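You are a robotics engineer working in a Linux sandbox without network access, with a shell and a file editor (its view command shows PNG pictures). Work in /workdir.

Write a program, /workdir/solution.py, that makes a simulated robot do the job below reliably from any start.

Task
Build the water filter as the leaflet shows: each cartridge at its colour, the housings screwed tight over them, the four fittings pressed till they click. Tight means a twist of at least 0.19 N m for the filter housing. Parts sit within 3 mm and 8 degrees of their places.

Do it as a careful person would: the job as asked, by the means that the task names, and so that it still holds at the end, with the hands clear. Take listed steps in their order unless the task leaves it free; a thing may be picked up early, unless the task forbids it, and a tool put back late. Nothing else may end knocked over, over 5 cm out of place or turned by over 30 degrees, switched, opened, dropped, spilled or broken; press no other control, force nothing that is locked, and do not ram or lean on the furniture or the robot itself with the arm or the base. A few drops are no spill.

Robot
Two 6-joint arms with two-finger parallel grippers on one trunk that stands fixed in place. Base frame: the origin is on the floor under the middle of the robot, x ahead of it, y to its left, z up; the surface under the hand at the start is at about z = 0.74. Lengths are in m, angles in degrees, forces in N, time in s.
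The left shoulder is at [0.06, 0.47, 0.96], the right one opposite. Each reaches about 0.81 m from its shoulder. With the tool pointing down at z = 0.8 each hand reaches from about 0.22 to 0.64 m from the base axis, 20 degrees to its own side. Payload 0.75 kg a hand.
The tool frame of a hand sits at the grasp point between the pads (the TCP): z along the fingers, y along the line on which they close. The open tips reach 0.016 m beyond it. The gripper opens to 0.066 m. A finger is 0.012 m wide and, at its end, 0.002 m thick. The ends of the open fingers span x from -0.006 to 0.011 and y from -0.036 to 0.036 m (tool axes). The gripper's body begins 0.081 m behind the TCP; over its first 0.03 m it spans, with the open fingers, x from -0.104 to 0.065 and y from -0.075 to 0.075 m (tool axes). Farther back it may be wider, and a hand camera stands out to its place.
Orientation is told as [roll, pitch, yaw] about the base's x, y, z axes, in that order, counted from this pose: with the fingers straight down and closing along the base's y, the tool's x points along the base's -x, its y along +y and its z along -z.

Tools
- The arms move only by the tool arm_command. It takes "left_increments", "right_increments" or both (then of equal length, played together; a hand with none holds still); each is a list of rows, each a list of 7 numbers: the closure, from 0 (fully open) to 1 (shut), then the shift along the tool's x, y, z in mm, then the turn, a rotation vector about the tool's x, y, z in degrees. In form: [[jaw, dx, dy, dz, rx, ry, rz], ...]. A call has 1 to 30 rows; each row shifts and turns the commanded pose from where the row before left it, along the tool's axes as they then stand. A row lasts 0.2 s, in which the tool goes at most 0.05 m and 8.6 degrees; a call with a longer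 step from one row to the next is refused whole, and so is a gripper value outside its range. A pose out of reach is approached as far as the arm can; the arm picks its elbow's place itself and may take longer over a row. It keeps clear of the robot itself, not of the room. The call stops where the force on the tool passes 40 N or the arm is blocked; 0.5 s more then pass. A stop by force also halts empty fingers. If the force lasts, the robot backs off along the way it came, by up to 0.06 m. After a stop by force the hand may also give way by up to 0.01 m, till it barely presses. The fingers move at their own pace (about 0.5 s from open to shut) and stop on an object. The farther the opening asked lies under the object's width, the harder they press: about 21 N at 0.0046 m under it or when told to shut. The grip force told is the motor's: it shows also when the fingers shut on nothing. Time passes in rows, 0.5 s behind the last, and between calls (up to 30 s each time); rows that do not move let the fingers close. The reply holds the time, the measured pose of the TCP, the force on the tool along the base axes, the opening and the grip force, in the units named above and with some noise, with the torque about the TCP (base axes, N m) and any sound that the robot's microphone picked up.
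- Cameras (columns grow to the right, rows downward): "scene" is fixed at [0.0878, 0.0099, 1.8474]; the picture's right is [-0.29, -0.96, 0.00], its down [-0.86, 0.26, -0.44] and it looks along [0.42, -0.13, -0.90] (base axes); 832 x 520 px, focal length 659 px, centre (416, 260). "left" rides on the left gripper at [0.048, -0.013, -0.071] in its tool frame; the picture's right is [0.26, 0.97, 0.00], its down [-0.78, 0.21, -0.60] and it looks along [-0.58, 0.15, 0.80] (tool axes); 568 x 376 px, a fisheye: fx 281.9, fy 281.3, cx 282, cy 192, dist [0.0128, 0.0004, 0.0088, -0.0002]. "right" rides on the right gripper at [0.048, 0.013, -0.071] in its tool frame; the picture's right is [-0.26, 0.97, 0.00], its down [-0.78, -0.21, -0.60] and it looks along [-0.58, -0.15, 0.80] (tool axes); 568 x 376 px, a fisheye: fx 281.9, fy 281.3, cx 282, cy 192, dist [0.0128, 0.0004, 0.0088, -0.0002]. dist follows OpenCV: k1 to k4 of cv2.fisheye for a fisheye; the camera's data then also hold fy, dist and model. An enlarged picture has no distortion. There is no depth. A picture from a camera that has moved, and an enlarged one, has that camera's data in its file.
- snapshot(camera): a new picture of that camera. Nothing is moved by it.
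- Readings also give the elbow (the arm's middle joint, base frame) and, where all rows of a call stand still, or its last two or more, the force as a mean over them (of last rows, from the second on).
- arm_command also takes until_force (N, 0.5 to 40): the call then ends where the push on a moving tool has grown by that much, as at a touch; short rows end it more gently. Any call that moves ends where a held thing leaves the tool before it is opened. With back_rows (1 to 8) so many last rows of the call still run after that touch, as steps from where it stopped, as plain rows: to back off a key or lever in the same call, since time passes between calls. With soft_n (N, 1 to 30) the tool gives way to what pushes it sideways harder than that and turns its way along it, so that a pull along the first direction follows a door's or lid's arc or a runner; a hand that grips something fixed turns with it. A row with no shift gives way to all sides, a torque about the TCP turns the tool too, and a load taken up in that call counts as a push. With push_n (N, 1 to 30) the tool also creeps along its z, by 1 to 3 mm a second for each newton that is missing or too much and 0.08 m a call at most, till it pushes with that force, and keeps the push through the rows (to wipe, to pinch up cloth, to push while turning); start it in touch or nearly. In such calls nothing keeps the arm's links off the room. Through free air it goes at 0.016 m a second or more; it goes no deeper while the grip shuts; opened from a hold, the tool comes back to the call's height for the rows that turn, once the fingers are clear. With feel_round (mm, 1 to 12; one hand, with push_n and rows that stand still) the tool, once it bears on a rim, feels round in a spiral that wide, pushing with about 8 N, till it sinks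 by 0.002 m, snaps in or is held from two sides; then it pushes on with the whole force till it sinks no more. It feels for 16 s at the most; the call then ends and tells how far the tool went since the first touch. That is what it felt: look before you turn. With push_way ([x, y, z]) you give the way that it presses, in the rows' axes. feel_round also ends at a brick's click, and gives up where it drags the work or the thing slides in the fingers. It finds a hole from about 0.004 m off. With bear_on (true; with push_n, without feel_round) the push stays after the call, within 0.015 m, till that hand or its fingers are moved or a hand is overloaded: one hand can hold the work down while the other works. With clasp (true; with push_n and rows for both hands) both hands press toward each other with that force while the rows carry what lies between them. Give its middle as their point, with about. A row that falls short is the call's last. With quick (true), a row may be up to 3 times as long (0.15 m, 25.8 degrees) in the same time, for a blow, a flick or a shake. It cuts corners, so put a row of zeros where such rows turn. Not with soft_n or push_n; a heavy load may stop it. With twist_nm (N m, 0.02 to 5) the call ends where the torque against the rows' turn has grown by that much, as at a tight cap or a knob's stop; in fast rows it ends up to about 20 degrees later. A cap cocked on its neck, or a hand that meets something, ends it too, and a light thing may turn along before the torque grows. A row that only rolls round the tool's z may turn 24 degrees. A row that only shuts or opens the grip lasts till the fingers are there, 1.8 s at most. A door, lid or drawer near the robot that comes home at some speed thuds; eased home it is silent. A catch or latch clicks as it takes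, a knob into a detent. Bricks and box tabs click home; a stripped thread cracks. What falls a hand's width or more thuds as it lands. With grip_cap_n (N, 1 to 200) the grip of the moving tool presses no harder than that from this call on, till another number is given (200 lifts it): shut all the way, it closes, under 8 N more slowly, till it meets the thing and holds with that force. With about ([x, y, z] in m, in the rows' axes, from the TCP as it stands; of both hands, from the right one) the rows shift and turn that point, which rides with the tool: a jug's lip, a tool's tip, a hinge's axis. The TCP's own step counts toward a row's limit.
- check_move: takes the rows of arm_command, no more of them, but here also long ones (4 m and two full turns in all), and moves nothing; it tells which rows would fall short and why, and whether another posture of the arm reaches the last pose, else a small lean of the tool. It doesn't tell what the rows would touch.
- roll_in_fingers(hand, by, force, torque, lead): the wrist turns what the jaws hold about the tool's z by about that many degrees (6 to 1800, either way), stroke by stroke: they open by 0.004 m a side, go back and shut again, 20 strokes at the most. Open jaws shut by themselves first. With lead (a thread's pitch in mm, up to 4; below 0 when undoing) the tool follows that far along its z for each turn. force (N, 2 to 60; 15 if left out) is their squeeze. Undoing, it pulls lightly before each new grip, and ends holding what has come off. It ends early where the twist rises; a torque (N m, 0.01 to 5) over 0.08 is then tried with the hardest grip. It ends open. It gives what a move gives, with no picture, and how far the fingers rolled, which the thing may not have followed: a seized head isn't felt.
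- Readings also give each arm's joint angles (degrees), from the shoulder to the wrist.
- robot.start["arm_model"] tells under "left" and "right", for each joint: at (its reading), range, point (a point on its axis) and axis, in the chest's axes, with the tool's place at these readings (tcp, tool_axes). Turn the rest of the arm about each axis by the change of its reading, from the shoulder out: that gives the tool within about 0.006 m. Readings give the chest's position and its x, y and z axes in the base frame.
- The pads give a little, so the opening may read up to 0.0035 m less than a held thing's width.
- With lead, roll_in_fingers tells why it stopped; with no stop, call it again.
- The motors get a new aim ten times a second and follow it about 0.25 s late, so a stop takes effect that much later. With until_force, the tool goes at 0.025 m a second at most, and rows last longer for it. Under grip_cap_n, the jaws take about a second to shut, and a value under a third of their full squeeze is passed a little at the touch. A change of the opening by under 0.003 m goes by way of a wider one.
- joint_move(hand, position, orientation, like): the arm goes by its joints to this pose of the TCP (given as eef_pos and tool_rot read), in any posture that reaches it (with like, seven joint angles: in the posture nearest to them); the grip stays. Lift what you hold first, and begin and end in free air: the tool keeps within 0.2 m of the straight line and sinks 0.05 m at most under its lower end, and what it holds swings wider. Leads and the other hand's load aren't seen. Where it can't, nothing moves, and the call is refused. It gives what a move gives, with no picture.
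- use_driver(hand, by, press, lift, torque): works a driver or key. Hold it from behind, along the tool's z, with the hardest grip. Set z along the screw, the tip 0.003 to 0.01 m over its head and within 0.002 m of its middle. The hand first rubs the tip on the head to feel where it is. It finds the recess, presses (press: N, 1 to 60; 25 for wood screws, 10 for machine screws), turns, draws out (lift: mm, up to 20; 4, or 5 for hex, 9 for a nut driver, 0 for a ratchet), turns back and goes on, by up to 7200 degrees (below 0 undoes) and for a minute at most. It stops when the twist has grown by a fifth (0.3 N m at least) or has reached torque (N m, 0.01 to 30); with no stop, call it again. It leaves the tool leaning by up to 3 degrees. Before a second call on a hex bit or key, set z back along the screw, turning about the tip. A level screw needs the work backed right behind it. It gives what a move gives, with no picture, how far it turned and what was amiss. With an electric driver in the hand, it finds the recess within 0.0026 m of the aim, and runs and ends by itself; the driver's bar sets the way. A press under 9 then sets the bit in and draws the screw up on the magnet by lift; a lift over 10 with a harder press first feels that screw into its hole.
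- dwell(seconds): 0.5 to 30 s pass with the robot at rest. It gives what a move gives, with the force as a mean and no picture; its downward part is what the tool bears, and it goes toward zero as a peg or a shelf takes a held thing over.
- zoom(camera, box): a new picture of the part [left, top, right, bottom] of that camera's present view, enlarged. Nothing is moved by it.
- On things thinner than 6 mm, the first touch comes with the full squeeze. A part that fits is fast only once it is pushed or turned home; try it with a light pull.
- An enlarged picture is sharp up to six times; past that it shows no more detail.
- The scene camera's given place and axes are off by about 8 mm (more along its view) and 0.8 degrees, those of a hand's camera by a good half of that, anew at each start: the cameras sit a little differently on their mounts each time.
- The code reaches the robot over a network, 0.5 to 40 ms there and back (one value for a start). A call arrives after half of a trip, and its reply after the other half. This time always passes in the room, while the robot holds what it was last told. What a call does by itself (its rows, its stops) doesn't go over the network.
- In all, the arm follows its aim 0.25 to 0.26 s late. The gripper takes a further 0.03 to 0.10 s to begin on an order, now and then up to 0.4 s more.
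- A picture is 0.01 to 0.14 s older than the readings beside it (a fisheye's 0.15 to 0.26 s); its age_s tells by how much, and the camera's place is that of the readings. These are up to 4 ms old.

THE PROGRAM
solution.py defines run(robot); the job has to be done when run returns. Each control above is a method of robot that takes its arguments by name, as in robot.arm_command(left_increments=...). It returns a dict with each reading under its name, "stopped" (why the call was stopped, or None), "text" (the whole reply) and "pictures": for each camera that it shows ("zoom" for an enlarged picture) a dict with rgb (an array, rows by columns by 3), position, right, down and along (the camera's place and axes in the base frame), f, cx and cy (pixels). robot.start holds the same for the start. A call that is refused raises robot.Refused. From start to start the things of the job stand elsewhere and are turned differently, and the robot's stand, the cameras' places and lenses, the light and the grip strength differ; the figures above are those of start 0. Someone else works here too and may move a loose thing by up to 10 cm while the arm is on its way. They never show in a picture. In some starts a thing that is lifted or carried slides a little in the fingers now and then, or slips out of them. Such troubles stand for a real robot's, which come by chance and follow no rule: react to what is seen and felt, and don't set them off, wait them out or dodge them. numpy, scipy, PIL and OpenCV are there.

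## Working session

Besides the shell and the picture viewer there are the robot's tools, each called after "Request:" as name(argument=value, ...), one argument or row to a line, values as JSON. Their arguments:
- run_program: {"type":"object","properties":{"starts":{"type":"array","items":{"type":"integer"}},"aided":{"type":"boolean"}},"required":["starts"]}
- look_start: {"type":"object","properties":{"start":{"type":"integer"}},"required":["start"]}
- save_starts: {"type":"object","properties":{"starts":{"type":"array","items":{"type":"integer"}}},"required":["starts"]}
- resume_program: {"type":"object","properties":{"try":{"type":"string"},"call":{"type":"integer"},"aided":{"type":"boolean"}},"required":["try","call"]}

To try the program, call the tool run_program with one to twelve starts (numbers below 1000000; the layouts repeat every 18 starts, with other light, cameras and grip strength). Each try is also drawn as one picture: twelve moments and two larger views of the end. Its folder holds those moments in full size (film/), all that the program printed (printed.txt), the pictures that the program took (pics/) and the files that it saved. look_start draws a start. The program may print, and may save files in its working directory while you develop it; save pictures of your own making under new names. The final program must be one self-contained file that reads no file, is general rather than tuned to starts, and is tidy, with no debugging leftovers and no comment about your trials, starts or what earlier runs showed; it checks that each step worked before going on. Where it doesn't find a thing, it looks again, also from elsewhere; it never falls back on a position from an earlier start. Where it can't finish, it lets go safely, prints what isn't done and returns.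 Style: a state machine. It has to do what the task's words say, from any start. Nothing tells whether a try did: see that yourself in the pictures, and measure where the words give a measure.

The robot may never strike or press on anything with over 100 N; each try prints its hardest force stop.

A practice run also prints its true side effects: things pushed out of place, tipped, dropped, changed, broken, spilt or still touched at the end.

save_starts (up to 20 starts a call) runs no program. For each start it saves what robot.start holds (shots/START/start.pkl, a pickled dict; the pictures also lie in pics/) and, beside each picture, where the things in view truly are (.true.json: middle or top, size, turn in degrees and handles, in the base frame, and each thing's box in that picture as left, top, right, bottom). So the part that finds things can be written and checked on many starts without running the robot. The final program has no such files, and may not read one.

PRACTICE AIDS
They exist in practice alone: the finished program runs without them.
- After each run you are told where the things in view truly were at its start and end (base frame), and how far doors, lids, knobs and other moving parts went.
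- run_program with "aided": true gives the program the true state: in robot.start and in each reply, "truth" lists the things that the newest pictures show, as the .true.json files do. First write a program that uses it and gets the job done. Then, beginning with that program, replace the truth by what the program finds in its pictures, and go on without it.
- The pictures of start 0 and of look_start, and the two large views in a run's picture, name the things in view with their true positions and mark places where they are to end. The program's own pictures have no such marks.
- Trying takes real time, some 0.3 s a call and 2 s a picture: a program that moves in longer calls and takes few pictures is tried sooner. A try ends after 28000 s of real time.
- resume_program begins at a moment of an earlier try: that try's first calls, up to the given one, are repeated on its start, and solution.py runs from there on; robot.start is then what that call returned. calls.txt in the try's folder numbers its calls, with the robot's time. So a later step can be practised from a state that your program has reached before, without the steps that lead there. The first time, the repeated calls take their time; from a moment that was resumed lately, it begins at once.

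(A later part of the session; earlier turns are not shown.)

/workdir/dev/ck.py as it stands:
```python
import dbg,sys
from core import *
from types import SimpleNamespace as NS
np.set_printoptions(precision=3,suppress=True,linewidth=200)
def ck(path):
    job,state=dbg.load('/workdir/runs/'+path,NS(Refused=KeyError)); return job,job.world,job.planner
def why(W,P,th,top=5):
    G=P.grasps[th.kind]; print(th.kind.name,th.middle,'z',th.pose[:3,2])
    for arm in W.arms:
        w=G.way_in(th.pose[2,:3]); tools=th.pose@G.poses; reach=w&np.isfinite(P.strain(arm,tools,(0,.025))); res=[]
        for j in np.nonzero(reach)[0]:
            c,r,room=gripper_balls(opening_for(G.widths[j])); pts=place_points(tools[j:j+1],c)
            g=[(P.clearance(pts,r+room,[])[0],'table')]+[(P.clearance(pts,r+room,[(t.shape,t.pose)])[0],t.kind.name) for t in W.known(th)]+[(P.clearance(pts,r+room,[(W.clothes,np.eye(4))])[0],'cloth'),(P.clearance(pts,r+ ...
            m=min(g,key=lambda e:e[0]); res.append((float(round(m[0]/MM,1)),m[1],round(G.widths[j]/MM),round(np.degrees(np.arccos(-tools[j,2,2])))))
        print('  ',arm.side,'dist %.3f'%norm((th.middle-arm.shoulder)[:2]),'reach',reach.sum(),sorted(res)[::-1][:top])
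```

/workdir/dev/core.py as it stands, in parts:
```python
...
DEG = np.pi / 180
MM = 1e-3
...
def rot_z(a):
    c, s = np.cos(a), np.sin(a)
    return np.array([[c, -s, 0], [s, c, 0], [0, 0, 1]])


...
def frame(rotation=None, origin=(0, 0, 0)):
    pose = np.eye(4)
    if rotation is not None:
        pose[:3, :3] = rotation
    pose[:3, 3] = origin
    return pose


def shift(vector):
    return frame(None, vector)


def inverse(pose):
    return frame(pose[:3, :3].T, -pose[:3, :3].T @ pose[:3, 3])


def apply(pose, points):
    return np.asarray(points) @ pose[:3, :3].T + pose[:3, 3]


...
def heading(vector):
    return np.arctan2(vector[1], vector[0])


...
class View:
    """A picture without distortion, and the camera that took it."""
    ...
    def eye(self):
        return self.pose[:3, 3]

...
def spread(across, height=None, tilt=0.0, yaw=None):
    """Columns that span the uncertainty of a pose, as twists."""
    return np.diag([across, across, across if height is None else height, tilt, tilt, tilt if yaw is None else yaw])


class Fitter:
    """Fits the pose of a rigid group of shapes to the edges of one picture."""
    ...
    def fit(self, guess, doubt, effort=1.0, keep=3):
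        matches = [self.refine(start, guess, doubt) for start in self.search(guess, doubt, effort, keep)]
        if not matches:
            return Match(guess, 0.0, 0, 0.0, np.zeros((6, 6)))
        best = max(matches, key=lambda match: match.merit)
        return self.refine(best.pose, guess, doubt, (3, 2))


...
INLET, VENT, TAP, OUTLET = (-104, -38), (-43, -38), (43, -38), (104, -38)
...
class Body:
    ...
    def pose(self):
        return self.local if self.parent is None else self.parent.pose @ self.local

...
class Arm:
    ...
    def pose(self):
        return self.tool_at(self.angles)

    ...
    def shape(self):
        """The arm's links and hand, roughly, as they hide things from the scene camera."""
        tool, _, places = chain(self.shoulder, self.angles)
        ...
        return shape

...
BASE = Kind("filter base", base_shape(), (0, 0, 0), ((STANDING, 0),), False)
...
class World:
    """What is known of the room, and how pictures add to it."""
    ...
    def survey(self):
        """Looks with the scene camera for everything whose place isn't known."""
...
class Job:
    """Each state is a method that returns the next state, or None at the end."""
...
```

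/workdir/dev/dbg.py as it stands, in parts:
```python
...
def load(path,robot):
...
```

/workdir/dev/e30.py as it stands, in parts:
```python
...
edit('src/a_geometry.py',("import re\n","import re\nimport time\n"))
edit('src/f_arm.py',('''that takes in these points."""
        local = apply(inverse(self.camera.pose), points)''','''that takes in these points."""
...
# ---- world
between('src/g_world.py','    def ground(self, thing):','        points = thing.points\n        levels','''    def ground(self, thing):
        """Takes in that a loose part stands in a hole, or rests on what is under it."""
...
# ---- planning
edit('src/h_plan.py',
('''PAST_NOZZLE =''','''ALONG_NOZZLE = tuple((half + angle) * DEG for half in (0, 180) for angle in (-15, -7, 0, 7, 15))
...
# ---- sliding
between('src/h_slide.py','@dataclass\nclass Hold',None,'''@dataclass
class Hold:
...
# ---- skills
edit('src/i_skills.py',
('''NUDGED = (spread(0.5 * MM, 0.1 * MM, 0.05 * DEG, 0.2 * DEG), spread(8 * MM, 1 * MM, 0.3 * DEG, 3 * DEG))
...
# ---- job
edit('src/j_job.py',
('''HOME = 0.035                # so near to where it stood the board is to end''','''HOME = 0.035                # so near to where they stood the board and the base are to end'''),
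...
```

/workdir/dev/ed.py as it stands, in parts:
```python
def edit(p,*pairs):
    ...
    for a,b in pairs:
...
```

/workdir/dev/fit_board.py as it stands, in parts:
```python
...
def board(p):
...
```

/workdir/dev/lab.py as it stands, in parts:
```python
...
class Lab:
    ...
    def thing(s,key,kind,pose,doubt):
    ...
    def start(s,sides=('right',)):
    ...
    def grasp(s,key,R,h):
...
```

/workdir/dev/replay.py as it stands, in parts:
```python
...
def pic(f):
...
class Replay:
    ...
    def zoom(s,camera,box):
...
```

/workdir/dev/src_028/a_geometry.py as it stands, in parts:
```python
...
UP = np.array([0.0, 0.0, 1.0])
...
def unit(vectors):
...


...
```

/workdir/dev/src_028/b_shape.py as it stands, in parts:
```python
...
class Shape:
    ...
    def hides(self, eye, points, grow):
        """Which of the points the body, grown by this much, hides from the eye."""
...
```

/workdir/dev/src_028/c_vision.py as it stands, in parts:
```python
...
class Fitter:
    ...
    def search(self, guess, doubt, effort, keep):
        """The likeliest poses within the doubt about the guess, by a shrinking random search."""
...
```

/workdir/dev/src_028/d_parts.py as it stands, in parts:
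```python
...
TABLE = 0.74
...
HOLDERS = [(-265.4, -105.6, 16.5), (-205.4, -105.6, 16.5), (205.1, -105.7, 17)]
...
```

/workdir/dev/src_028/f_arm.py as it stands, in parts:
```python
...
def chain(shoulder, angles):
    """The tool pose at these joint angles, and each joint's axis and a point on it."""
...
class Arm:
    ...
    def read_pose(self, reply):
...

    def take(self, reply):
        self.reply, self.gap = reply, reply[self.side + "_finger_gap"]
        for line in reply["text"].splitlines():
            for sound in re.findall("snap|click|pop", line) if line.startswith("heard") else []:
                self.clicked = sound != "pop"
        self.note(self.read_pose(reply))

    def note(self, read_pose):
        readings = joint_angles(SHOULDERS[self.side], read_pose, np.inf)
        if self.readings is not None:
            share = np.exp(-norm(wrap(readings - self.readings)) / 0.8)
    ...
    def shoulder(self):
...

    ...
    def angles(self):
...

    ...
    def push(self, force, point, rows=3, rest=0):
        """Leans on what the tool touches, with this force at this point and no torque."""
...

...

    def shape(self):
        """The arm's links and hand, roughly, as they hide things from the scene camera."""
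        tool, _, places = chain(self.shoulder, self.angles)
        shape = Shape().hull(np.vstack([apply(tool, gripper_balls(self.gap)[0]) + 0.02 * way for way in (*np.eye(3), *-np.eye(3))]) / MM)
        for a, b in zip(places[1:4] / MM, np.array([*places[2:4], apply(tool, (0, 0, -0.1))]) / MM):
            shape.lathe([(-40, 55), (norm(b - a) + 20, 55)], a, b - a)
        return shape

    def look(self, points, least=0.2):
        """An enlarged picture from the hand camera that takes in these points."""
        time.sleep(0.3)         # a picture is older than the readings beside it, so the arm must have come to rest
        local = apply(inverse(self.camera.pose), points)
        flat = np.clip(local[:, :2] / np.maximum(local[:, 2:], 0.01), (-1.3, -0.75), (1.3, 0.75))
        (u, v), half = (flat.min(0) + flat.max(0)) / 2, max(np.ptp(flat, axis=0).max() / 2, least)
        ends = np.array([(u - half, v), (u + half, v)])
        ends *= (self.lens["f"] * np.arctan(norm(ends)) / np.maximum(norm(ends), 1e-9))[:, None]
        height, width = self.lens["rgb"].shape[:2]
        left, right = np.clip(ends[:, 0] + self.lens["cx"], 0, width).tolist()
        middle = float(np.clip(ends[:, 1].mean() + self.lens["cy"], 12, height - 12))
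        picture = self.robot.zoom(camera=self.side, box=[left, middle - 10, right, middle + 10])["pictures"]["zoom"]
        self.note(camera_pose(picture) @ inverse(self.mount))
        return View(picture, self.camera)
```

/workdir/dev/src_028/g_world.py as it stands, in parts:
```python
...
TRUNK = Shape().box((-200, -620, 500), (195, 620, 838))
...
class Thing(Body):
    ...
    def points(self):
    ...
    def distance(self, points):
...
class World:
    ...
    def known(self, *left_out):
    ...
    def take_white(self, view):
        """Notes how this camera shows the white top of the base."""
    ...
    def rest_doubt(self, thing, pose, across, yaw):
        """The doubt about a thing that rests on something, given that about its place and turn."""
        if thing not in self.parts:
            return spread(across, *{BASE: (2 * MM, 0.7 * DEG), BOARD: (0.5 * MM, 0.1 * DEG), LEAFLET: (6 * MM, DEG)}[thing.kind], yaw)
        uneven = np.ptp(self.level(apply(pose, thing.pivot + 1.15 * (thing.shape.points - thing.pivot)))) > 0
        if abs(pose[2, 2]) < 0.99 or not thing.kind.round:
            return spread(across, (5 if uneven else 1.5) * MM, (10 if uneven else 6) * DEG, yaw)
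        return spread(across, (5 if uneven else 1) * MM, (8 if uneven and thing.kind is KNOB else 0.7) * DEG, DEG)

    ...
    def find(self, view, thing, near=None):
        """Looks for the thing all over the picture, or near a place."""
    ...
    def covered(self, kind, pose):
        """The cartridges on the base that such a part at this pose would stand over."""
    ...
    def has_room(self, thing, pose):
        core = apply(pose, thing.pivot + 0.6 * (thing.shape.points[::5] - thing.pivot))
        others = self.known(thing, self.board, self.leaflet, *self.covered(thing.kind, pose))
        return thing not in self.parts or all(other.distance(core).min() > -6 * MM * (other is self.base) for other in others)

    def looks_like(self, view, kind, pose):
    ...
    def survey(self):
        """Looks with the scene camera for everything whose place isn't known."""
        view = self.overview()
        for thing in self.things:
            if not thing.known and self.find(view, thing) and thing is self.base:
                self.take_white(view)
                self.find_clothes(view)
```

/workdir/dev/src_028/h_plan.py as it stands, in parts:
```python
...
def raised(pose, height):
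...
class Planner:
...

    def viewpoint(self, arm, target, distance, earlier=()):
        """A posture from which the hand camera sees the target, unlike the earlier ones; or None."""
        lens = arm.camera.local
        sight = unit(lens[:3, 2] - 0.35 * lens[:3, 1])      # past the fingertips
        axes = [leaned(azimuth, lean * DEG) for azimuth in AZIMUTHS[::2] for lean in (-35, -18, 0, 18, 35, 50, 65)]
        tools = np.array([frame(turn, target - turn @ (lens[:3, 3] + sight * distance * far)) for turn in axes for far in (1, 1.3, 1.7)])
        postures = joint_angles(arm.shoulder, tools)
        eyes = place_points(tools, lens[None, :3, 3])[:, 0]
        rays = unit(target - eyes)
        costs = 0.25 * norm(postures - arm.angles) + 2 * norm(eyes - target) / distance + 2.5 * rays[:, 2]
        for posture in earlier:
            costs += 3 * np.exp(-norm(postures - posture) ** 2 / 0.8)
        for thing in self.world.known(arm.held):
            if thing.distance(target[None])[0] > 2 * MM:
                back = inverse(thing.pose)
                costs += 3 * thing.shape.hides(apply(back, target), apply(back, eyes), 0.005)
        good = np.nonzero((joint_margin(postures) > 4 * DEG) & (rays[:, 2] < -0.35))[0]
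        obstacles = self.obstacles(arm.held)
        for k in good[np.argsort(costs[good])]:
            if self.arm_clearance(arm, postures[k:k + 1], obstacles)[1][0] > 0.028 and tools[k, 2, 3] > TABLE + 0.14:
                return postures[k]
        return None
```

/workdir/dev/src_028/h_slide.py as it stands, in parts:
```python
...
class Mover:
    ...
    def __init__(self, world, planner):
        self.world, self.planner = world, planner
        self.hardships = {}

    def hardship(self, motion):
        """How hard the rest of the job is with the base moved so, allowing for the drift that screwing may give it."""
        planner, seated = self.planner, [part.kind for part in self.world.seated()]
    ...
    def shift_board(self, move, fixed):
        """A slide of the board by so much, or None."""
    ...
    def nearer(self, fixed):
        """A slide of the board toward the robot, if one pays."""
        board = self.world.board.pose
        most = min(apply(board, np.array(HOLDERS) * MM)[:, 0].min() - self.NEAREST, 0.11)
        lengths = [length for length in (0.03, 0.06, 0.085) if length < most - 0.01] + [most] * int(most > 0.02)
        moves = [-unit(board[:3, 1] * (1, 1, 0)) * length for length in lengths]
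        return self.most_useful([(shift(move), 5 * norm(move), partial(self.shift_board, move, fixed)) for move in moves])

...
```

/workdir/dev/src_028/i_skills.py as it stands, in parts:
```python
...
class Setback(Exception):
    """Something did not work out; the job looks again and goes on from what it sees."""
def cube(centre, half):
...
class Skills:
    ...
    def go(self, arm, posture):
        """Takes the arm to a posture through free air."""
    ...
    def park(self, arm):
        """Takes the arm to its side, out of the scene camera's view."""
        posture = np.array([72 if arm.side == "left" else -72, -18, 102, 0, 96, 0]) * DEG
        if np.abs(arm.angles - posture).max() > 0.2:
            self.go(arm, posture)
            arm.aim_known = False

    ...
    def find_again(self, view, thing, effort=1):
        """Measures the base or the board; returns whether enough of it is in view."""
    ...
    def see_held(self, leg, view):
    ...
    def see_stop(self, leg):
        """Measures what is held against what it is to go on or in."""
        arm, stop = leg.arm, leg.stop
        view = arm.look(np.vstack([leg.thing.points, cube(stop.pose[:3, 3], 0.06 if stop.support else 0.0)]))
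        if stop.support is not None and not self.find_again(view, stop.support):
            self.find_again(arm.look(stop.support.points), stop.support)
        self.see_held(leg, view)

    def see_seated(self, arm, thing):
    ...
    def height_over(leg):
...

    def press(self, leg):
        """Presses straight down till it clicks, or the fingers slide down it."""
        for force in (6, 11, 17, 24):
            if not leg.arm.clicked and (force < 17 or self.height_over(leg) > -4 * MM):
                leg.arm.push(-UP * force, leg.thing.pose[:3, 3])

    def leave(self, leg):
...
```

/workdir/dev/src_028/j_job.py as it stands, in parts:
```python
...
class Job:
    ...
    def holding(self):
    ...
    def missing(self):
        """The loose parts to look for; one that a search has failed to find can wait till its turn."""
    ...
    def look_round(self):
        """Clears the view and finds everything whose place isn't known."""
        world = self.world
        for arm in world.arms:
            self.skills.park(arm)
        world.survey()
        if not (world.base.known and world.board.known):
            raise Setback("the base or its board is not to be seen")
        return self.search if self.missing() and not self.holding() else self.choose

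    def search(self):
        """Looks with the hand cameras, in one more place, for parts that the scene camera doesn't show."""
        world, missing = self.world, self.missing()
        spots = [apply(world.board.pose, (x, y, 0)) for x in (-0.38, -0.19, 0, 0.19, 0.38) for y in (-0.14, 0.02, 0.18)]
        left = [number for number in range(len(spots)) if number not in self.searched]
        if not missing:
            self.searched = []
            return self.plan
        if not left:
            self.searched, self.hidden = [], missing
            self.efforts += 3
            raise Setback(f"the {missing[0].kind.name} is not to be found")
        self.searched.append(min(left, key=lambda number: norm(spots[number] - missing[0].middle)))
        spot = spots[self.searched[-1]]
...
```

View /workdir/pics/a.png

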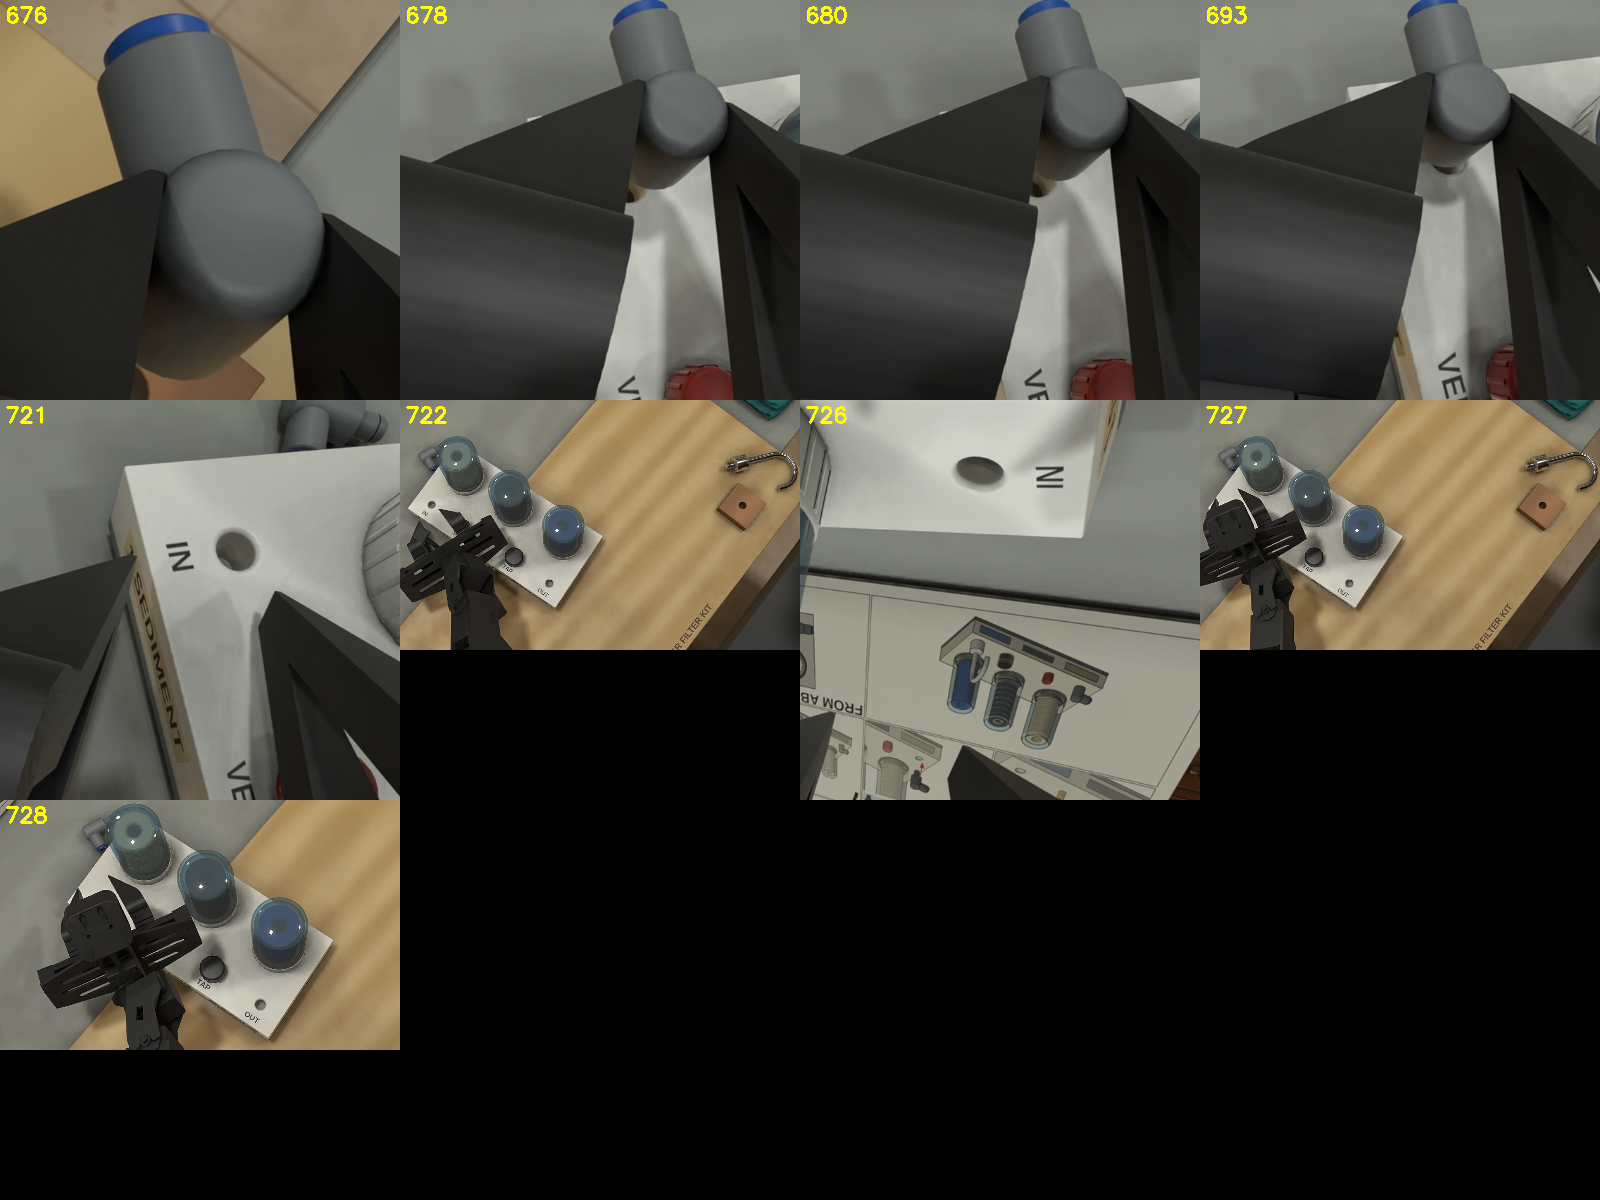

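```bash
cd /tmp; cat > t65.py <<'E'
import glob,re,collections
C=collections.Counter(); odd=[]
for f in sorted(glob.glob('/workdir/runs/02[3567]_start*/log.txt')):
    L=open(f).read().split('\n'); name=None
    for i,l in enumerate(L):
        m=re.search(r'PICK (.*?) (left|right) (w\d+) (\S+) (.*) c([\d.]+)',l)
        if m: name=m.group(1); d=m.groups(); i0=i
        if '] SEAT ' in l and name in('spout','inlet elbow','tap knob','vent stopper'):
            pre=any('heard' in x and ('snap' in x or 'click' in x) for x in L[i0:i]); j=i+1; n=0; at=None
            while 'grip' not in L[j]:
                if 'heard' in L[j] and ('snap' in L[j] or 'click' in L[j]) and at is None: at=n
                if ' push ' in L[j]: n+=1
                j+=1
            k='before' if pre else at; C[name,k]+=1
            tries=sum('  lower' in x for x in L[i0:i])
            if k is None or (k!='before' and k>1) or tries>2: odd.append((f.split('/')[-2],l.split()[0],d,k,tries))
        if '] RELEASE' in l and any('Setback' in x for x in L[i:i+9]): print('release trouble',f.split('/')[-2],l,d,[x for x in L[i:i+9] if 'Setback' in x])
print(sorted(C.items(),key=str))
for o in odd: print(o)
E
python3 t65.py; echo; grep -h "PICK inlet elbow.*filter base" /workdir/runs/02[3567]_start{63,99,117,135,153}/log.txt 2>/dev/null; grep -H "useful\|MOVE_WORK" /workdir/runs/02[3567]_start{63,99,117,135,153}/log.txt 2>/dev/null | cut -c15-170
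```

```text
release trouble 023_start50 [150 t256] RELEASE  ('fine cartridge', 'left', 'w39', '12>12', 'table', '2.2') ['[154 t260] Setback: the fine cartridge is not where it was.']
release trouble 023_start50 [179 t301] RELEASE  ('fine cartridge', 'left', 'w39', '31>58', 'filter base', '2.4') ['[183 t304] Setback: the fine cartridge is not where it was.']
release trouble 026_start98 [647 t1038] RELEASE  ('spout', 'right', 'w25', '47>51', 'board', '3.5') ['[653 t1042] Setback: no free way for the arm.']
[(('inlet elbow', 'before'), 41), (('inlet elbow', 0), 4), (('inlet elbow', 2), 1), (('inlet elbow', None), 2), (('spout', 'before'), 41), (('spout', 0), 4), (('tap knob', 'before'), 38), (('tap knob', 0), 9), (('tap knob', 2), 1), (('vent stopper', 'before'), 39), (('vent stopper', 0), 4), (('vent stopper', 1), 4), (('vent stopper', 3), 1)]
('023_start57', '[677', ('tap knob', 'right', 'w26', '12>11', 'filter base', '0.1'), 2, 1)
('025_start85', '[577', ('inlet elbow', 'left', 'w18', '43>43', 'filter base', '3.7'), 2, 1)
('025_start85', '[607', ('inlet elbow', 'left', 'w18', '43>43', 'filter base', '3.4'), None, 1)
('025_start85', '[704', ('inlet elbow', 'left', 'w18', '43>43', 'filter base', '3.2'), None, 1)
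('025_start85', '[872', ('spout', 'right', 'w25', '52>51', 'filter base', '0.9'), 'before', 6)
('025_start94', '[405', ('vent stopper', 'right', 'w16', '24>24', 'filter base', '0.1'), 0, 3)
('026_start111', '[667', ('vent stopper', 'right', 'w16', '23>23', 'filter base', '0.1'), 3, 1)
('026_start97', '[588', ('vent stopper', 'right', 'w16', '12>11', 'filter base', '0.1'), 'before', 4)

[578 t866] PICK inlet elbow left w18 51>50 filter base c4.2
[582 t885] PICK inlet elbow left w18 50>50 filter base c4.2
[614 t967] PICK inlet elbow left w18 51>50 filter base c3.8
023_start63/log.txt:[33 t49]   useful 95.2 ('board', -0.085, 0, [], 2.8) 35.5
023_start63/log.txt:[33 t49] MOVE_WORK ('board', -0.085, 0, [], 2.8)
023_start63/log.txt:[75 t121]   useful 35.7 ('board', -0.025, 0, [], 4.0) 20.7
023_start63/log.txt:[75 t121] MOVE_WORK ('board', -0.025, 0, [], 4.0)
023_start63/log.txt:[105 t169]   useful 20.7 ('filter base', -0.0, 10, [], 2.1) 9.0
023_start63/log.txt:[105 t169] MOVE_WORK ('filter base', -0.0, 10, [], 2.1)
025_start99/log.txt:[32 t60]   useful 95.1 ('board', -0.104, 0, ['sediment cartridge'], 5.0) 21.0
025_start99/log.txt:[50 t92]   useful 95.1 ('board', -0.106, 0, [], 4.0) 8.7
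025_start99/log.txt:[50 t92] MOVE_WORK ('board', -0.106, 0, [], 4.0)
025_start99/log.txt:[91 t175]   useful 21.9 None None
025_start99/log.txt:[91 t175]   useful 21.9 ('filter base', -0.0, 10, [], 2.2) 9.6
025_start99/log.txt:[91 t175] MOVE_WORK ('filter base', -0.0, 10, [], 2.2)
025_start99/log.txt:[108 t208]   useful 9.6 None None
025_start99/log.txt:[619 t1017]   useful 36.3 None None
026_start117/log.txt:[31 t56]   useful 95.2 ('board', -0.104, 0, ['sediment cartridge'], 5.0) 21.0
026_start117/log.txt:[47 t87]   useful 95.3 ('board', -0.106, 0, [], 4.0) 21.0
026_start117/log.txt:[47 t87] MOVE_WORK ('board', -0.106, 0, [], 4.0)
026_start117/log.txt:[90 t166]   useful 21.7 None None
026_start117/log.txt:[90 t166]   useful 21.7 ('filter base', -0.0, 10, [], 2.1) 9.3
026_start117/log.txt:[90 t166] MOVE_WORK ('filter base', -0.0, 10, [], 2.1)
026_start117/log.txt:[107 t199]   useful 8.2 None None
026_start117/log.txt:[464 t710] MOVE_WORK ('filter base', -0.0, 8, [], 2.4)
026_start135/log.txt:[33 t54]   useful 94.9 ('board', -0.1, 0, ['sediment cartridge'], 5.6) 9.5
026_start135/log.txt:[52 t89]   useful 94.9 ('board', -0.101, 0, [], 4.0) 9.5
026_start135/log.txt:[52 t89] MOVE_WORK ('board', -0.101, 0, [], 4.0)
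026_start135/log.txt:[93 t164]   useful 22.1 None None
026_start135/log.txt:[93 t164]   useful 22.1 ('filter base', -0.0, 10, [], 2.2) 11.0
026_start135/log.txt:[93 t164] MOVE_WORK ('filter base', -0.0, 10, [], 2.2)
026_start135/log.txt:[110 t196]   useful 11.1 None None
026_start135/log.txt:[541 t938] MOVE_WORK ('filter base', 0.0, 8, [], 2.6)
026_start135/log.txt:[652 t1098]   useful 31.0 None None
026_start135/log.txt:[652 t1098]   useful 31.0 None None
027_start153/log.txt:[32 t51]   useful 95.1 ('board', -0.085, 0, [], 2.8) 35.8
027_start153/log.txt:[32 t51] MOVE_WORK ('board', -0.085, 0, [], 2.8)
027_start153/log.txt:[74 t124]   useful 36.0 ('board', -0.025, 0, [], 4.1) 20.9
027_start153/log.txt:[74 t124] MOVE_WORK ('board', -0.025, 0, [], 4.1)
027_start153/log.txt:[107 t176]   useful 21.3 ('filter base', -0.0, 10, [], 2.2) 9.6
027_start153/log.txt:[107 t176] MOVE_WORK ('filter base', -0.0, 10, [], 2.2)
```

```bash
cd /tmp; grep -n "def hides" -A22 /workdir/src/b_shape.py; cat > t66.py <<'E'
import sys; sys.path.insert(0,'/workdir/dev')
import pickle,glob,json
from core import *
from types import SimpleNamespace as NS
np.set_printoptions(precision=2,suppress=True,linewidth=200)
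st=pickle.load(open('/workdir/shots/0/start.pkl','rb')); W=World(NS(start=st))
print([j['range'] for j in st['arm_model']['left']['joints']] if 'joints' in st['arm_model']['left'] else st['arm_model']['left'])
cams={}
for f in glob.glob('/workdir/runs/*/pics/000_scene.json')+glob.glob('/workdir/shots/*/pics/000_scene.json'):
    cams[int(f.split('/')[3].split('start')[-1])]=np.array(json.load(open(f))['position'])
cams={n:c for n,c in cams.items() if abs(c[1])>0.38}
for k,c in enumerate([(-.1,-.75,1.45),(-.25,-.55,1.5),(.0,-.6,1.6),(.3,-.9,1.4),(.13,.7,1.42),(-.1,.6,1.42),(-.25,.4,1.5),(.35,.8,1.45),(0,-.95,1.5)]): cams[-k-1]=np.array(c)
x,y=np.meshgrid(np.arange(.25,.8,.025),np.arange(-.5,.26,.025)); pts=np.column_stack([x.ravel(),y.ravel(),0*x.ravel()+.77])
C=[(72,-18,102,96),(98,-18,102,96),(45,-18,102,96),(72,22,85,70),(98,22,85,70),(98,35,80,40),(72,35,80,40),(98,-45,130,90),(72,-45,130,90)]
print(C)
sh={}
for a in W.arms:
    for c in C:
        a.readings=np.array([c[0]*(1 if a.side=='left' else -1),c[1],c[2],0,c[3],0])*DEG; sh[a.side,c]=a.shape()
        if a.side=='left': print(c,a.pose[:3,3])
for n,c in sorted(cams.items(),key=lambda e:e[1][1]):
    side='left' if c[1]>0 else 'right'
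    print(n,c,[int(round(100*sh[side,k].hides(c,pts,-0.02).mean())) for k in C])
E
python3 t66.py
```

```text
91:    def hides(self, eye, points, grow):
92-        """Which of the points the body, grown by this much, hides from the eye."""
93-        rays = points - eye
94-        hidden = np.zeros(len(points), bool)
95-        for foot, axis, length, r0, r1, _ in self.opaque:
96-            start, slope = eye - foot, (r1 - r0) / length
97-            h0, climb = start @ axis, rays @ axis
98-            climb = np.where(np.abs(climb) < 1e-9, 1e-9, climb)
99-            pad = max(grow, 0)
100-            ends = (-pad - h0) / climb, (length + pad - h0) / climb
101-            near, far = np.maximum(np.minimum(*ends), 0), np.minimum(np.maximum(*ends), 1)
102-            radius = r0 + grow + slope * h0
103-            a = np.sum(rays * rays, 1) - climb ** 2 * (1 + slope ** 2)
104-            b = rays @ start - climb * (h0 + slope * radius)
105-            c = start @ start - h0 ** 2 - radius ** 2
106-            vertex = np.clip(-b / np.where(np.abs(a) < 1e-12, 1e-12, a), near, far)
107-            least = np.minimum.reduce([(a * t + 2 * b) * t + c for t in (near, far, vertex)])
108-            hidden |= (near < far) & (least < 0)
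109-        for planes in self.hulls:
110-            rate = rays @ planes[:, :3].T
111-            rate = np.where(np.abs(rate) < 1e-12, 1e-12, rate)
112-            entry = (grow - planes[:, 3] - planes[:, :3] @ eye) / rate
113-            near = np.where(rate < 0, entry, 0).max(1, initial=0)
{'at': [-21.9, 4.49, 0.0, 103.04, -0.04, 74.59, -21.86], 'range': [[-175.0, 175.0], [-104.0, 70.0], [0.0, 0.0], [2.0, 178.0], [-175.0, 175.0], [-105.0, 126.0], [-175.0, 175.0]], 'point': [[0.06, 0.47, -0.0481], [0.06, 0.47, 0.0], [0.06, 0.47, 0.0], [0.1369, 0.5009, 0.2944], [0.3138, 0.572, 0.2342], [0.4023, 0.6076, 0.2041], [0.3987, 0.6062, 0.0994]], 'axis': [[0.0, 0.0, -1.0], [-0.373, 0.9279, 0.0], [0.0, 0.0, 0.0], [-0.373, 0.9279, 0.0], [-0.8848, -0.3556, 0.3011], [-0.3728, 0.9279, 0.0006], [0.0346, 0.0132, 0.9993]], 'slides': [False, False, False, False, False, False, False], 'tcp': [0.3955, 0.6049, 0.0045], 'tool_axes': [[-0.9994, -0.0011, 0.0338], [-0.0016, 0.9999, -0.0132], [-0.0338, -0.0132, -0.9993]]}
[(72, -18, 102, 96), (98, -18, 102, 96), (45, -18, 102, 96), (72, 22, 85, 70), (98, 22, 85, 70), (98, 35, 80, 40), (72, 35, 80, 40), (98, -45, 130, 90), (72, -45, 130, 90)]
(72, -18, 102, 96) [0.14 0.72 1.1 ]
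(98, -18, 102, 96) [0.02 0.73 1.1 ]
(45, -18, 102, 96) [0.25 0.66 1.1 ]
(72, 22, 85, 70) [0.2  0.91 0.93]
(98, 22, 85, 70) [-0.    0.93  0.93]
(98, 35, 80, 40) [-0.02  1.04  0.86]
(72, 35, 80, 40) [0.24 1.02 0.86]
(98, -45, 130, 90) [0.04 0.61 1.04]
(72, -45, 130, 90) [0.11 0.61 1.04]
71 [ 0.34 -1.    1.58] [0, 0, 2, 0, 0, 0, 0, 0, 0]
6 [ 0.4  -0.98  1.82] [0, 0, 0, 0, 0, 0, 0, 0, 0]
-9 [ 0.   -0.95  1.5 ] [65, 1, 51, 24, 0, 0, 11, 0, 19]
-4 [ 0.3 -0.9  1.4] [0, 0, 6, 0, 0, 0, 0, 0, 0]
166 [ 0.13 -0.86  1.42] [28, 0, 67, 1, 0, 0, 0, 0, 0]
-1 [-0.1  -0.75  1.45] [68, 77, 46, 24, 13, 0, 7, 49, 66]
49 [ 0.35 -0.66  1.52] [0, 0, 0, 0, 0, 0, 0, 0, 0]
-3 [ 0.  -0.6  1.6] [3, 1, 11, 0, 0, 0, 0, 1, 1]
-2 [-0.25 -0.55  1.5 ] [38, 37, 34, 2, 1, 0, 1, 61, 60]
105 [ 0.05 -0.55  2.08] [0, 0, 0, 0, 0, 0, 0, 0, 0]
42 [ 0.42 -0.46  1.74] [0, 0, 0, 0, 0, 0, 0, 0, 0]
74 [ 0.22 -0.45  2.12] [0, 0, 0, 0, 0, 0, 0, 0, 0]
117 [ 0.34 -0.41  1.73] [0, 0, 0, 0, 0, 0, 0, 0, 0]
40 [ 0.03 -0.4   2.1 ] [0, 0, 0, 0, 0, 0, 0, 0, 0]
103 [ 0.39 -0.4   1.69] [0, 0, 0, 0, 0, 0, 0, 0, 0]
53 [ 0.11 -0.39  2.07] [0, 0, 0, 0, 0, 0, 0, 0, 0]
1 [0.41 0.39 1.86] [0, 0, 0, 0, 0, 0, 0, 0, 0]
-7 [-0.25  0.4   1.5 ] [0, 0, 0, 0, 0, 0, 0, 18, 14]
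107 [-0.13  0.56  1.64] [4, 5, 2, 0, 0, 0, 0, 12, 2]
36 [-0.17  0.58  2.01] [0, 0, 0, 0, 0, 0, 0, 2, 0]
-6 [-0.1   0.6   1.42] [73, 66, 68, 0, 0, 0, 0, 62, 52]
121 [-0.18  0.63  1.98] [0, 1, 0, 0, 0, 0, 0, 3, 0]
-5 [0.13 0.7  1.42] [0, 0, 43, 0, 0, 0, 0, 0, 0]
-8 [0.35 0.8  1.45] [0, 0, 0, 0, 0, 0, 0, 0, 0]
```

```bash
cd /tmp; cat > t67.py <<'E'
import sys; sys.path.insert(0,'/workdir/dev')
from replay import *
import core
run='028_start171'; R=Replay(run); job=Job(R); W=job.world; P=job.planner; M=job.mover
for a in W.arms: a.readings=np.array([72 if a.side=='left' else -72,-18,102,0,96,0])*DEG
W.survey(); print('start',W.base.pose[:3,3]/MM,heading(W.base.pose[:,0])/DEG,W.board.pose[:3,3]/MM)
fix=frame(rot_z(176*DEG),[.591,-.086,0])@inverse(frame(rot_z(heading(W.base.pose[:,0])),[*W.base.pose[:2,3],0]))
d='/workdir/runs/'+run; z=[int(l.split()[0]) for l in open(d+'/calls.txt') if 'zoom' in l]
f=sorted(glob.glob(d+'/pics/*_zoom.json'),key=lambda p:int(p.split('/')[-1].split('_')[0]))
last=None; out={}
for c,p in zip(z,f):
    j=json.load(open(p))
    if j['position']!=R.L['position'] or j['f']/R.L['f']>4 or c<30: continue
    if last and c-last<12: continue
    v=View(pic(p),W.camera); ft=Fitter(v,[(BASE.shape,np.eye(4))],(0,0,0))
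    m=max((ft.fit(shift((dx,0,0))@W.base.pose,spread(.015,.002,.01,.12),1) for dx in (0,-.04,-.085) ),key=lambda m:m.support)
    if m.support>.5 and m.count>80:
        last=c; T=fix@m.pose; out[c]=T; print(c,T[:2,3]/MM,round(heading(T[:,0])/DEG,1),round(m.support,2),'IN',apply(T,np.array([*INLET,0])*MM)[:2]/MM,flush=True)
        W.base.local=m.pose
pickle.dump(out,open('/tmp/b171.pkl','wb'))
E
timeout 500 python3 t67.py; grep -h "PICK inlet elbow" /workdir/runs/02[3567]_start{63,99,117,135,153}/log.txt 2>/dev/null; for r in 023_start63 026_start117 027_start153; do grep "survey" /workdir/runs/$r/log.txt | cut -c1-60,330-420 | tail -3; done
```

```text
start [599.4  -76.26 780.7 ] 175.68990901259895 [ 473.9  -106.85  748.68]
69 [509.26 -85.92] 175.7 0.94 IN [615.8  -55.81]
87 [512.49 -71.83] -176.3 0.95 IN [613.78 -27.12]
118 [512.88 -72.25] -176.2 0.63 IN [614.1  -27.38]
143 [513.4  -72.49] -175.7 0.75 IN [614.28 -26.87]
166 [513.44 -72.44] -175.7 0.73 IN [614.28 -26.73]
195 [515.16 -72.05] -174.5 0.68 IN [615.04 -24.27]
315 [521.51 -82.98] -178.3 0.68 IN [624.33 -41.91]
340 [521.91 -82.59] -178.2 0.64 IN [624.65 -41.33]
437 [517.27 -91.05] 174.0 0.5 IN [624.7  -64.24]
589 [515.54 -94.4 ] 173.0 0.55 IN [623.4  -69.42]
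618 [517.61 -72.1 ] -174.1 0.71 IN [617.17 -23.66]
640 [518.11 -71.96] -174.1 0.54 IN [617.66 -23.5 ]
666 [518.24 -71.97] -174.1 0.59 IN [617.78 -23.47]
722 [524.63 -77.46] -174.0 0.5 IN [624.11 -28.82]
734 [524.64 -77.57] -174.2 0.61 IN [624.3  -29.34]
746 [524.8 -77.5] -174.0 0.6 IN [624.28 -28.89]
[534 t792] PICK inlet elbow right w34 16>14 table c9.2
[550 t816] PICK inlet elbow left w34 44>48 board c7.1
[578 t866] PICK inlet elbow left w18 51>50 filter base c4.2
[537 t811] PICK inlet elbow right w34 6>6 table c9.4
[554 t837] PICK inlet elbow left w34 34>56 board c7.5
[582 t885] PICK inlet elbow left w18 50>50 filter base c4.2
[567 t895] PICK inlet elbow right w34 5>2 table c8.8
[586 t921] PICK inlet elbow left w34 44>48 board c6.8
[614 t967] PICK inlet elbow left w18 51>50 filter base c3.8
[74 t121]   survey boa(386,-115,749;0) bas(511,-84,783;1) le
[104 t169]   survey boa(365,-115,749;0) bas(490,-84,783;1) l
[123 t201]   survey boa(365,-115,749;0) bas(489,-95,783;1) l
[89 t166]   survey boa(364,-116,748;0) bas(489,-85,780;1) le
[106 t199]   survey boa(364,-116,748;0) bas(485,-96,780;1) l
[480 t731]   survey boa(364,-116,748;0) bas(491,-103,779;1) 
[73 t124]   survey boa(386,-115,749;0) bas(511,-83,783;1) le
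[106 t176]   survey boa(364,-117,749;0) bas(490,-87,783;1) l
[123 t206]   survey boa(363,-117,748;0) bas(491,-73,783;1) l
```

View /workdir/runs/025_start93/pics/000_scene.png

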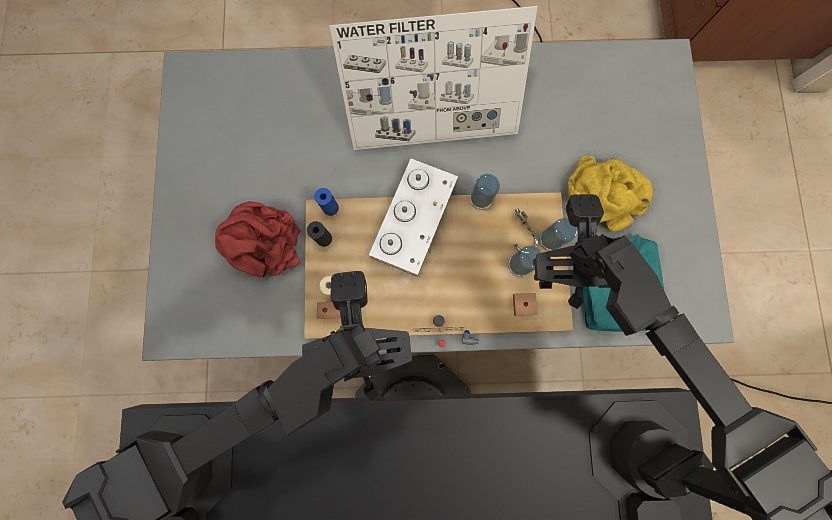

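```bash
cd /tmp; cat > t68.py <<'E'
import sys; sys.path.insert(0,'/workdir/dev')
import builtins
from ck import *
import dbg
pr=builtins.print
for path in ['027_start153/ck22.pkl','025_start99/ck22.pkl']:
    import glob
    c=sorted(int(f.split('ck')[-1][:-4]) for f in glob.glob('/workdir/runs/'+path.split('/')[0]+'/ck*.pkl'))
    k=[x for x in c if x>=31][0]
    job,W,P=ck(path.split('/')[0]+f'/ck{k}.pkl'); M=job.mover; M.hardships={}
    board=W.board.pose; pr(path,k,board[:3,3],heading(board[:,0])/DEG,apply(board,np.array(HOLDERS)*MM)[:,0])
    for L in (.085,.095,.1,.105,.11):
        move=-unit(board[:3,1]*(1,1,0))*L; s=M.shift_board(move,[])
        pr(L,round(M.hardship(shift(move)),1),s and (round(s.cost,1),[p.kind.name for p in s.blockers],[(h.arm.side,(h.grasp[:3,3]/MM).round(),round(np.degrees(np.arccos(-h.grasp[2,2])))) for h in s.holds]))
E
timeout 550 python3 t68.py
```

```text
027_start153/ck22.pkl 32 [ 0.469 -0.111  0.749] -89.91314312843699 [0.363 0.363 0.363]
0.085 35.8 (np.float64(2.8), [], [('right', array([ 205., -102.,   21.]), 0), ('left', array([-212., -105.,   21.]), 0)])
0.095 22.1 (np.float64(3.0), [], [('right', array([ 205., -109.,   21.]), 0), ('left', array([-212., -105.,   21.]), 0)])
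0.1 22.1 (np.float64(3.0), [], [('right', array([ 205., -109.,   21.]), 0), ('left', array([-212., -105.,   21.]), 0)])
0.105 8.7 (np.float64(3.6), [], [('right', array([ 205., -109.,   21.]), 0), ('left', array([-212., -105.,   21.]), 0)])
0.11 8.7 None
025_start99/ck22.pkl 32 [ 0.468 -0.114  0.749] -89.43782151725783 [0.359 0.36  0.364]
0.085 35.9 (np.float64(2.8), [], [('right', array([ 205., -102.,   21.]), 0), ('left', array([-212., -105.,   21.]), 0)])
0.095 22.0 (np.float64(3.0), [], [('right', array([ 205., -109.,   21.]), 0), ('left', array([-212., -105.,   21.]), 0)])
0.1 21.8 (np.float64(3.3), [], [('right', array([ 205., -109.,   21.]), 0), ('left', array([-212., -105.,   21.]), 0)])
0.105 21.8 None
0.11 20.6 None
```

```bash
cd /workdir/dev; python3 - <<'E'
from ed import *
edit('src/h_slide.py',("""        lengths = [length for length in (0.03, 0.06, 0.085) if length < most - 0.01] + [most] * int(most > 0.02)
""","""        lengths = [length for length in (0.03, 0.06, 0.085) if length < most - 0.018]
        lengths += [length for length in most - np.array([0.011, 0.005, 0]) if length > 0.012]
"""))
edit('src/f_arm.py',("""        self.reply, self.gap = reply, reply[self.side + "_finger_gap"]
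        for line in reply["text"].splitlines():
            for sound in re.findall("snap|click|pop", line) if line.startswith("heard") else []:
                self.clicked = sound != "pop"
        self.note(self.read_pose(reply))
""","""        self.reply, self.gap = reply, reply[self.side + "_finger_gap"]
        self.listen(reply)
        self.note(self.read_pose(reply))

    def listen(self, reply):
        for line in reply["text"].splitlines():
            for sound in re.findall("snap|click|pop", line) if line.startswith("heard") else []:
                self.clicked = sound != "pop"
"""),
("""    def shape(self):
        \"\"\"The arm's links and hand, roughly, as they hide things from the scene camera.\"\"\"
        tool, _, places = chain(self.shoulder, self.angles)
""","""    def shape(self, angles=None):
        \"\"\"The arm's links and hand, roughly, as they are or as they would be at these angles.\"\"\"
        tool, _, places = chain(self.shoulder, self.angles if angles is None else angles)
"""),
("""        picture = self.robot.zoom(camera=self.side, box=[left, middle - 10, right, middle + 10])["pictures"]["zoom"]
""","""        reply = self.robot.zoom(camera=self.side, box=[left, middle - 10, right, middle + 10])
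        picture = reply["pictures"]["zoom"]
        self.listen(reply)
"""))
edit('src/h_plan.py',("""    def viewpoint(self, arm, target, distance, earlier=()):
""","""    def parking(self, arm):
        \"\"\"A posture at the arm's side: close in, or low and far out if it would hide the table from the scene camera.\"\"\"
        close, far = np.array([(72, -18, 102, 0, 96, 0), (95, 22, 85, 0, 70, 0)]) * DEG * (np.sign(arm.shoulder[1]), 1, 1, 1, 1, 1)
        table = np.array([(x, y, TABLE) for x in np.arange(0.25, 0.8, 0.025) for y in np.arange(-0.5, 0.26, 0.025)])
        hidden = [arm.shape(posture).hides(self.world.camera.pose[:3, 3], table, 0.0).mean() for posture in (close, far)]
        return far if hidden[0] > hidden[1] + 0.03 else close

    def viewpoint(self, arm, target, distance, earlier=()):
"""))
edit('src/i_skills.py',("""        self.world, self.planner = world, planner

    # -- getting about
""","""        self.world, self.planner = world, planner
        self.parkings = {arm: planner.parking(arm) for arm in world.arms}

    # -- getting about
"""),
("""        posture = np.array([72 if arm.side == "left" else -72, -18, 102, 0, 96, 0]) * DEG
        if np.abs(arm.angles - posture).max() > 0.2:
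            self.go(arm, posture)
""","""        if np.abs(arm.angles - self.parkings[arm]).max() > 0.2:
            self.go(arm, self.parkings[arm])
"""),
("""            self.find_again(arm.look(stop.support.points), stop.support)
        self.see_held(leg, view)
""","""            self.find_again(arm.look(stop.support.points), stop.support)
        return self.see_held(leg, view)
"""),
("""    def press(self, leg):
        \"\"\"Presses straight down till it clicks, or the fingers slide down it.\"\"\"
        for force in (6, 11, 17, 24):
            if not leg.arm.clicked and (force < 17 or self.height_over(leg) > -4 * MM):
                leg.arm.push(-UP * force, leg.thing.pose[:3, 3])
""","""    def check_entered(self, leg):
        \"\"\"A fitting that hasn't clicked may have swung round in the fingers instead of going in; then it is lifted off.\"\"\"
        if leg.arm.clicked:
            return
        seen = self.see_stop(leg)
        upright = leg.thing.pose[:3, 2] @ leg.stop.pose[:3, 2] > np.cos(15 * DEG)
        if not leg.arm.clicked and (seen is False or not upright or self.height_over(leg) > leg.stop.depth - 3 * MM):
            leg.arm.line(raised(leg.arm.pose, 0.025), 0.006, rest=1)
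            self.see_held(leg, leg.arm.look(leg.thing.points))
            raise Setback(f"the {leg.thing.kind.name} has missed its hole")

    def press(self, leg):
        \"\"\"Presses straight down till it clicks, or the fingers slide down it.\"\"\"
        self.check_entered(leg)
        for force in (6, 11, 17, 24):
            if not leg.arm.clicked and (force < 17 or self.height_over(leg) > -4 * MM):
                leg.arm.push(-UP * force, leg.thing.pose[:3, 3])
        self.check_entered(leg)
"""))
edit('src/g_world.py',("""        core = apply(pose, thing.pivot + 0.6 * (thing.shape.points[::5] - thing.pivot))
        others = self.known(thing, self.board, self.leaflet, *self.covered(thing.kind, pose))
        return thing not in self.parts or all(other.distance(core).min() > -6 * MM * (other is self.base) for other in others)
""","""        if thing not in self.parts:
            return TRUNK.distance(apply(pose, thing.shape.points)).min() > -0.05
        core = apply(pose, thing.pivot + 0.6 * (thing.shape.points[::5] - thing.pivot))
        others = self.known(thing, self.board, self.leaflet, *self.covered(thing.kind, pose))
        return all(other.distance(core).min() > -6 * MM * (other is self.base) for other in others)
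"""),
("""            if not thing.known and self.find(view, thing) and thing is self.base:
                self.take_white(view)
""","""            found = not thing.known and self.find(view, thing)
            if thing is self.base and thing.known and (found or not self.clothes.hulls):
                self.take_white(view)
"""))
edit('src/j_job.py',("""        if not (world.base.known and world.board.known):
            raise Setback("the base or its board is not to be seen")
        return self.search if self.missing() and not self.holding() else self.choose
""","""        if not (world.base.known and world.board.known):
            return self.scout
        return self.search if self.missing() and not self.holding() else self.choose

    def scout(self):
        \"\"\"Looks down with a hand camera for the board and the base, when the scene camera doesn't show them.\"\"\"
        world = self.world
        arm, spot = world.arms[self.efforts % 2], np.array([0.48, -0.15, TABLE])
        posture = self.planner.viewpoint(arm, spot, 0.36)
        if posture is not None and arm.held is None:
            self.skills.go(arm, posture)
            view = arm.look(cube(spot, 0.25))
            if all([thing.known or world.find(view, thing) for thing in (world.board, world.base)]):
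                self.efforts += 1
                return self.look_round
        raise Setback("the base or its board is not to be seen")
"""))
E
cd /workdir; python3 build.py; cd /tmp; cat > t69.py <<'E'
import sys; sys.path.insert(0,'/workdir/dev')
from replay import *
R=Replay('028_start166'); job=Job(R); W=job.world
print({a.side:p/DEG for a,p in job.skills.parkings.items()})
for a in W.arms: a.readings=np.array([72 if a.side=='left' else -72,-18,102,0,96,0])*DEG
W.survey()
for t in W.things: print(t.kind.name,t.known,t.middle, round(t.pose[2,2],2), round(heading(t.pose[:,0])/DEG))
cams={}
for f in glob.glob('/workdir/runs/*/pics/000_scene.json')+glob.glob('/workdir/shots/*/pics/000_scene.json'):
    cams[int(f.split('/')[3].split('start')[-1])]=np.array(json.load(open(f))['position'])
for n,c in cams.items():
    W.camera.local[:3,3]=c
    far=[a.side for a in W.arms if abs(job.planner.parking(a)[0])>1.5]
    if far: print(n,c,far)
E
timeout 400 python3 t69.py
```

```text
{'right': array([-95.,  22.,  85.,   0.,  70.,   0.]), 'left': array([ 72., -18., 102.,   0.,  96.,   0.])}
board False [0. 0. 0.] 1.0 0
filter base True [ 0.41 -0.21  0.78] 1.0 -164
leaflet True [ 0.81 -0.21  0.88] 1.0 -103
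fine cartridge True [0.57 0.02 0.79] 1.0 0
carbon cartridge False [0.   0.   0.05] 1.0 0
sediment cartridge False [0.   0.   0.05] 1.0 0
housing True [ 0.49 -0.44  0.8 ] 1.0 0
housing True [ 0.67 -0.31  0.77] 0.12 94
housing True [ 0.47 -0.35  0.8 ] 1.0 0
vent stopper False [0.   0.   0.02] 1.0 0
tap knob True [ 0.59 -0.21  0.75] 0.28 -22
inlet elbow False [0.   0.   0.02] 1.0 0
spout False [0.01 0.   0.06] 1.0 0
107 [-0.13  0.56  1.64] ['left']
166 [ 0.13 -0.86  1.42] ['right']
```

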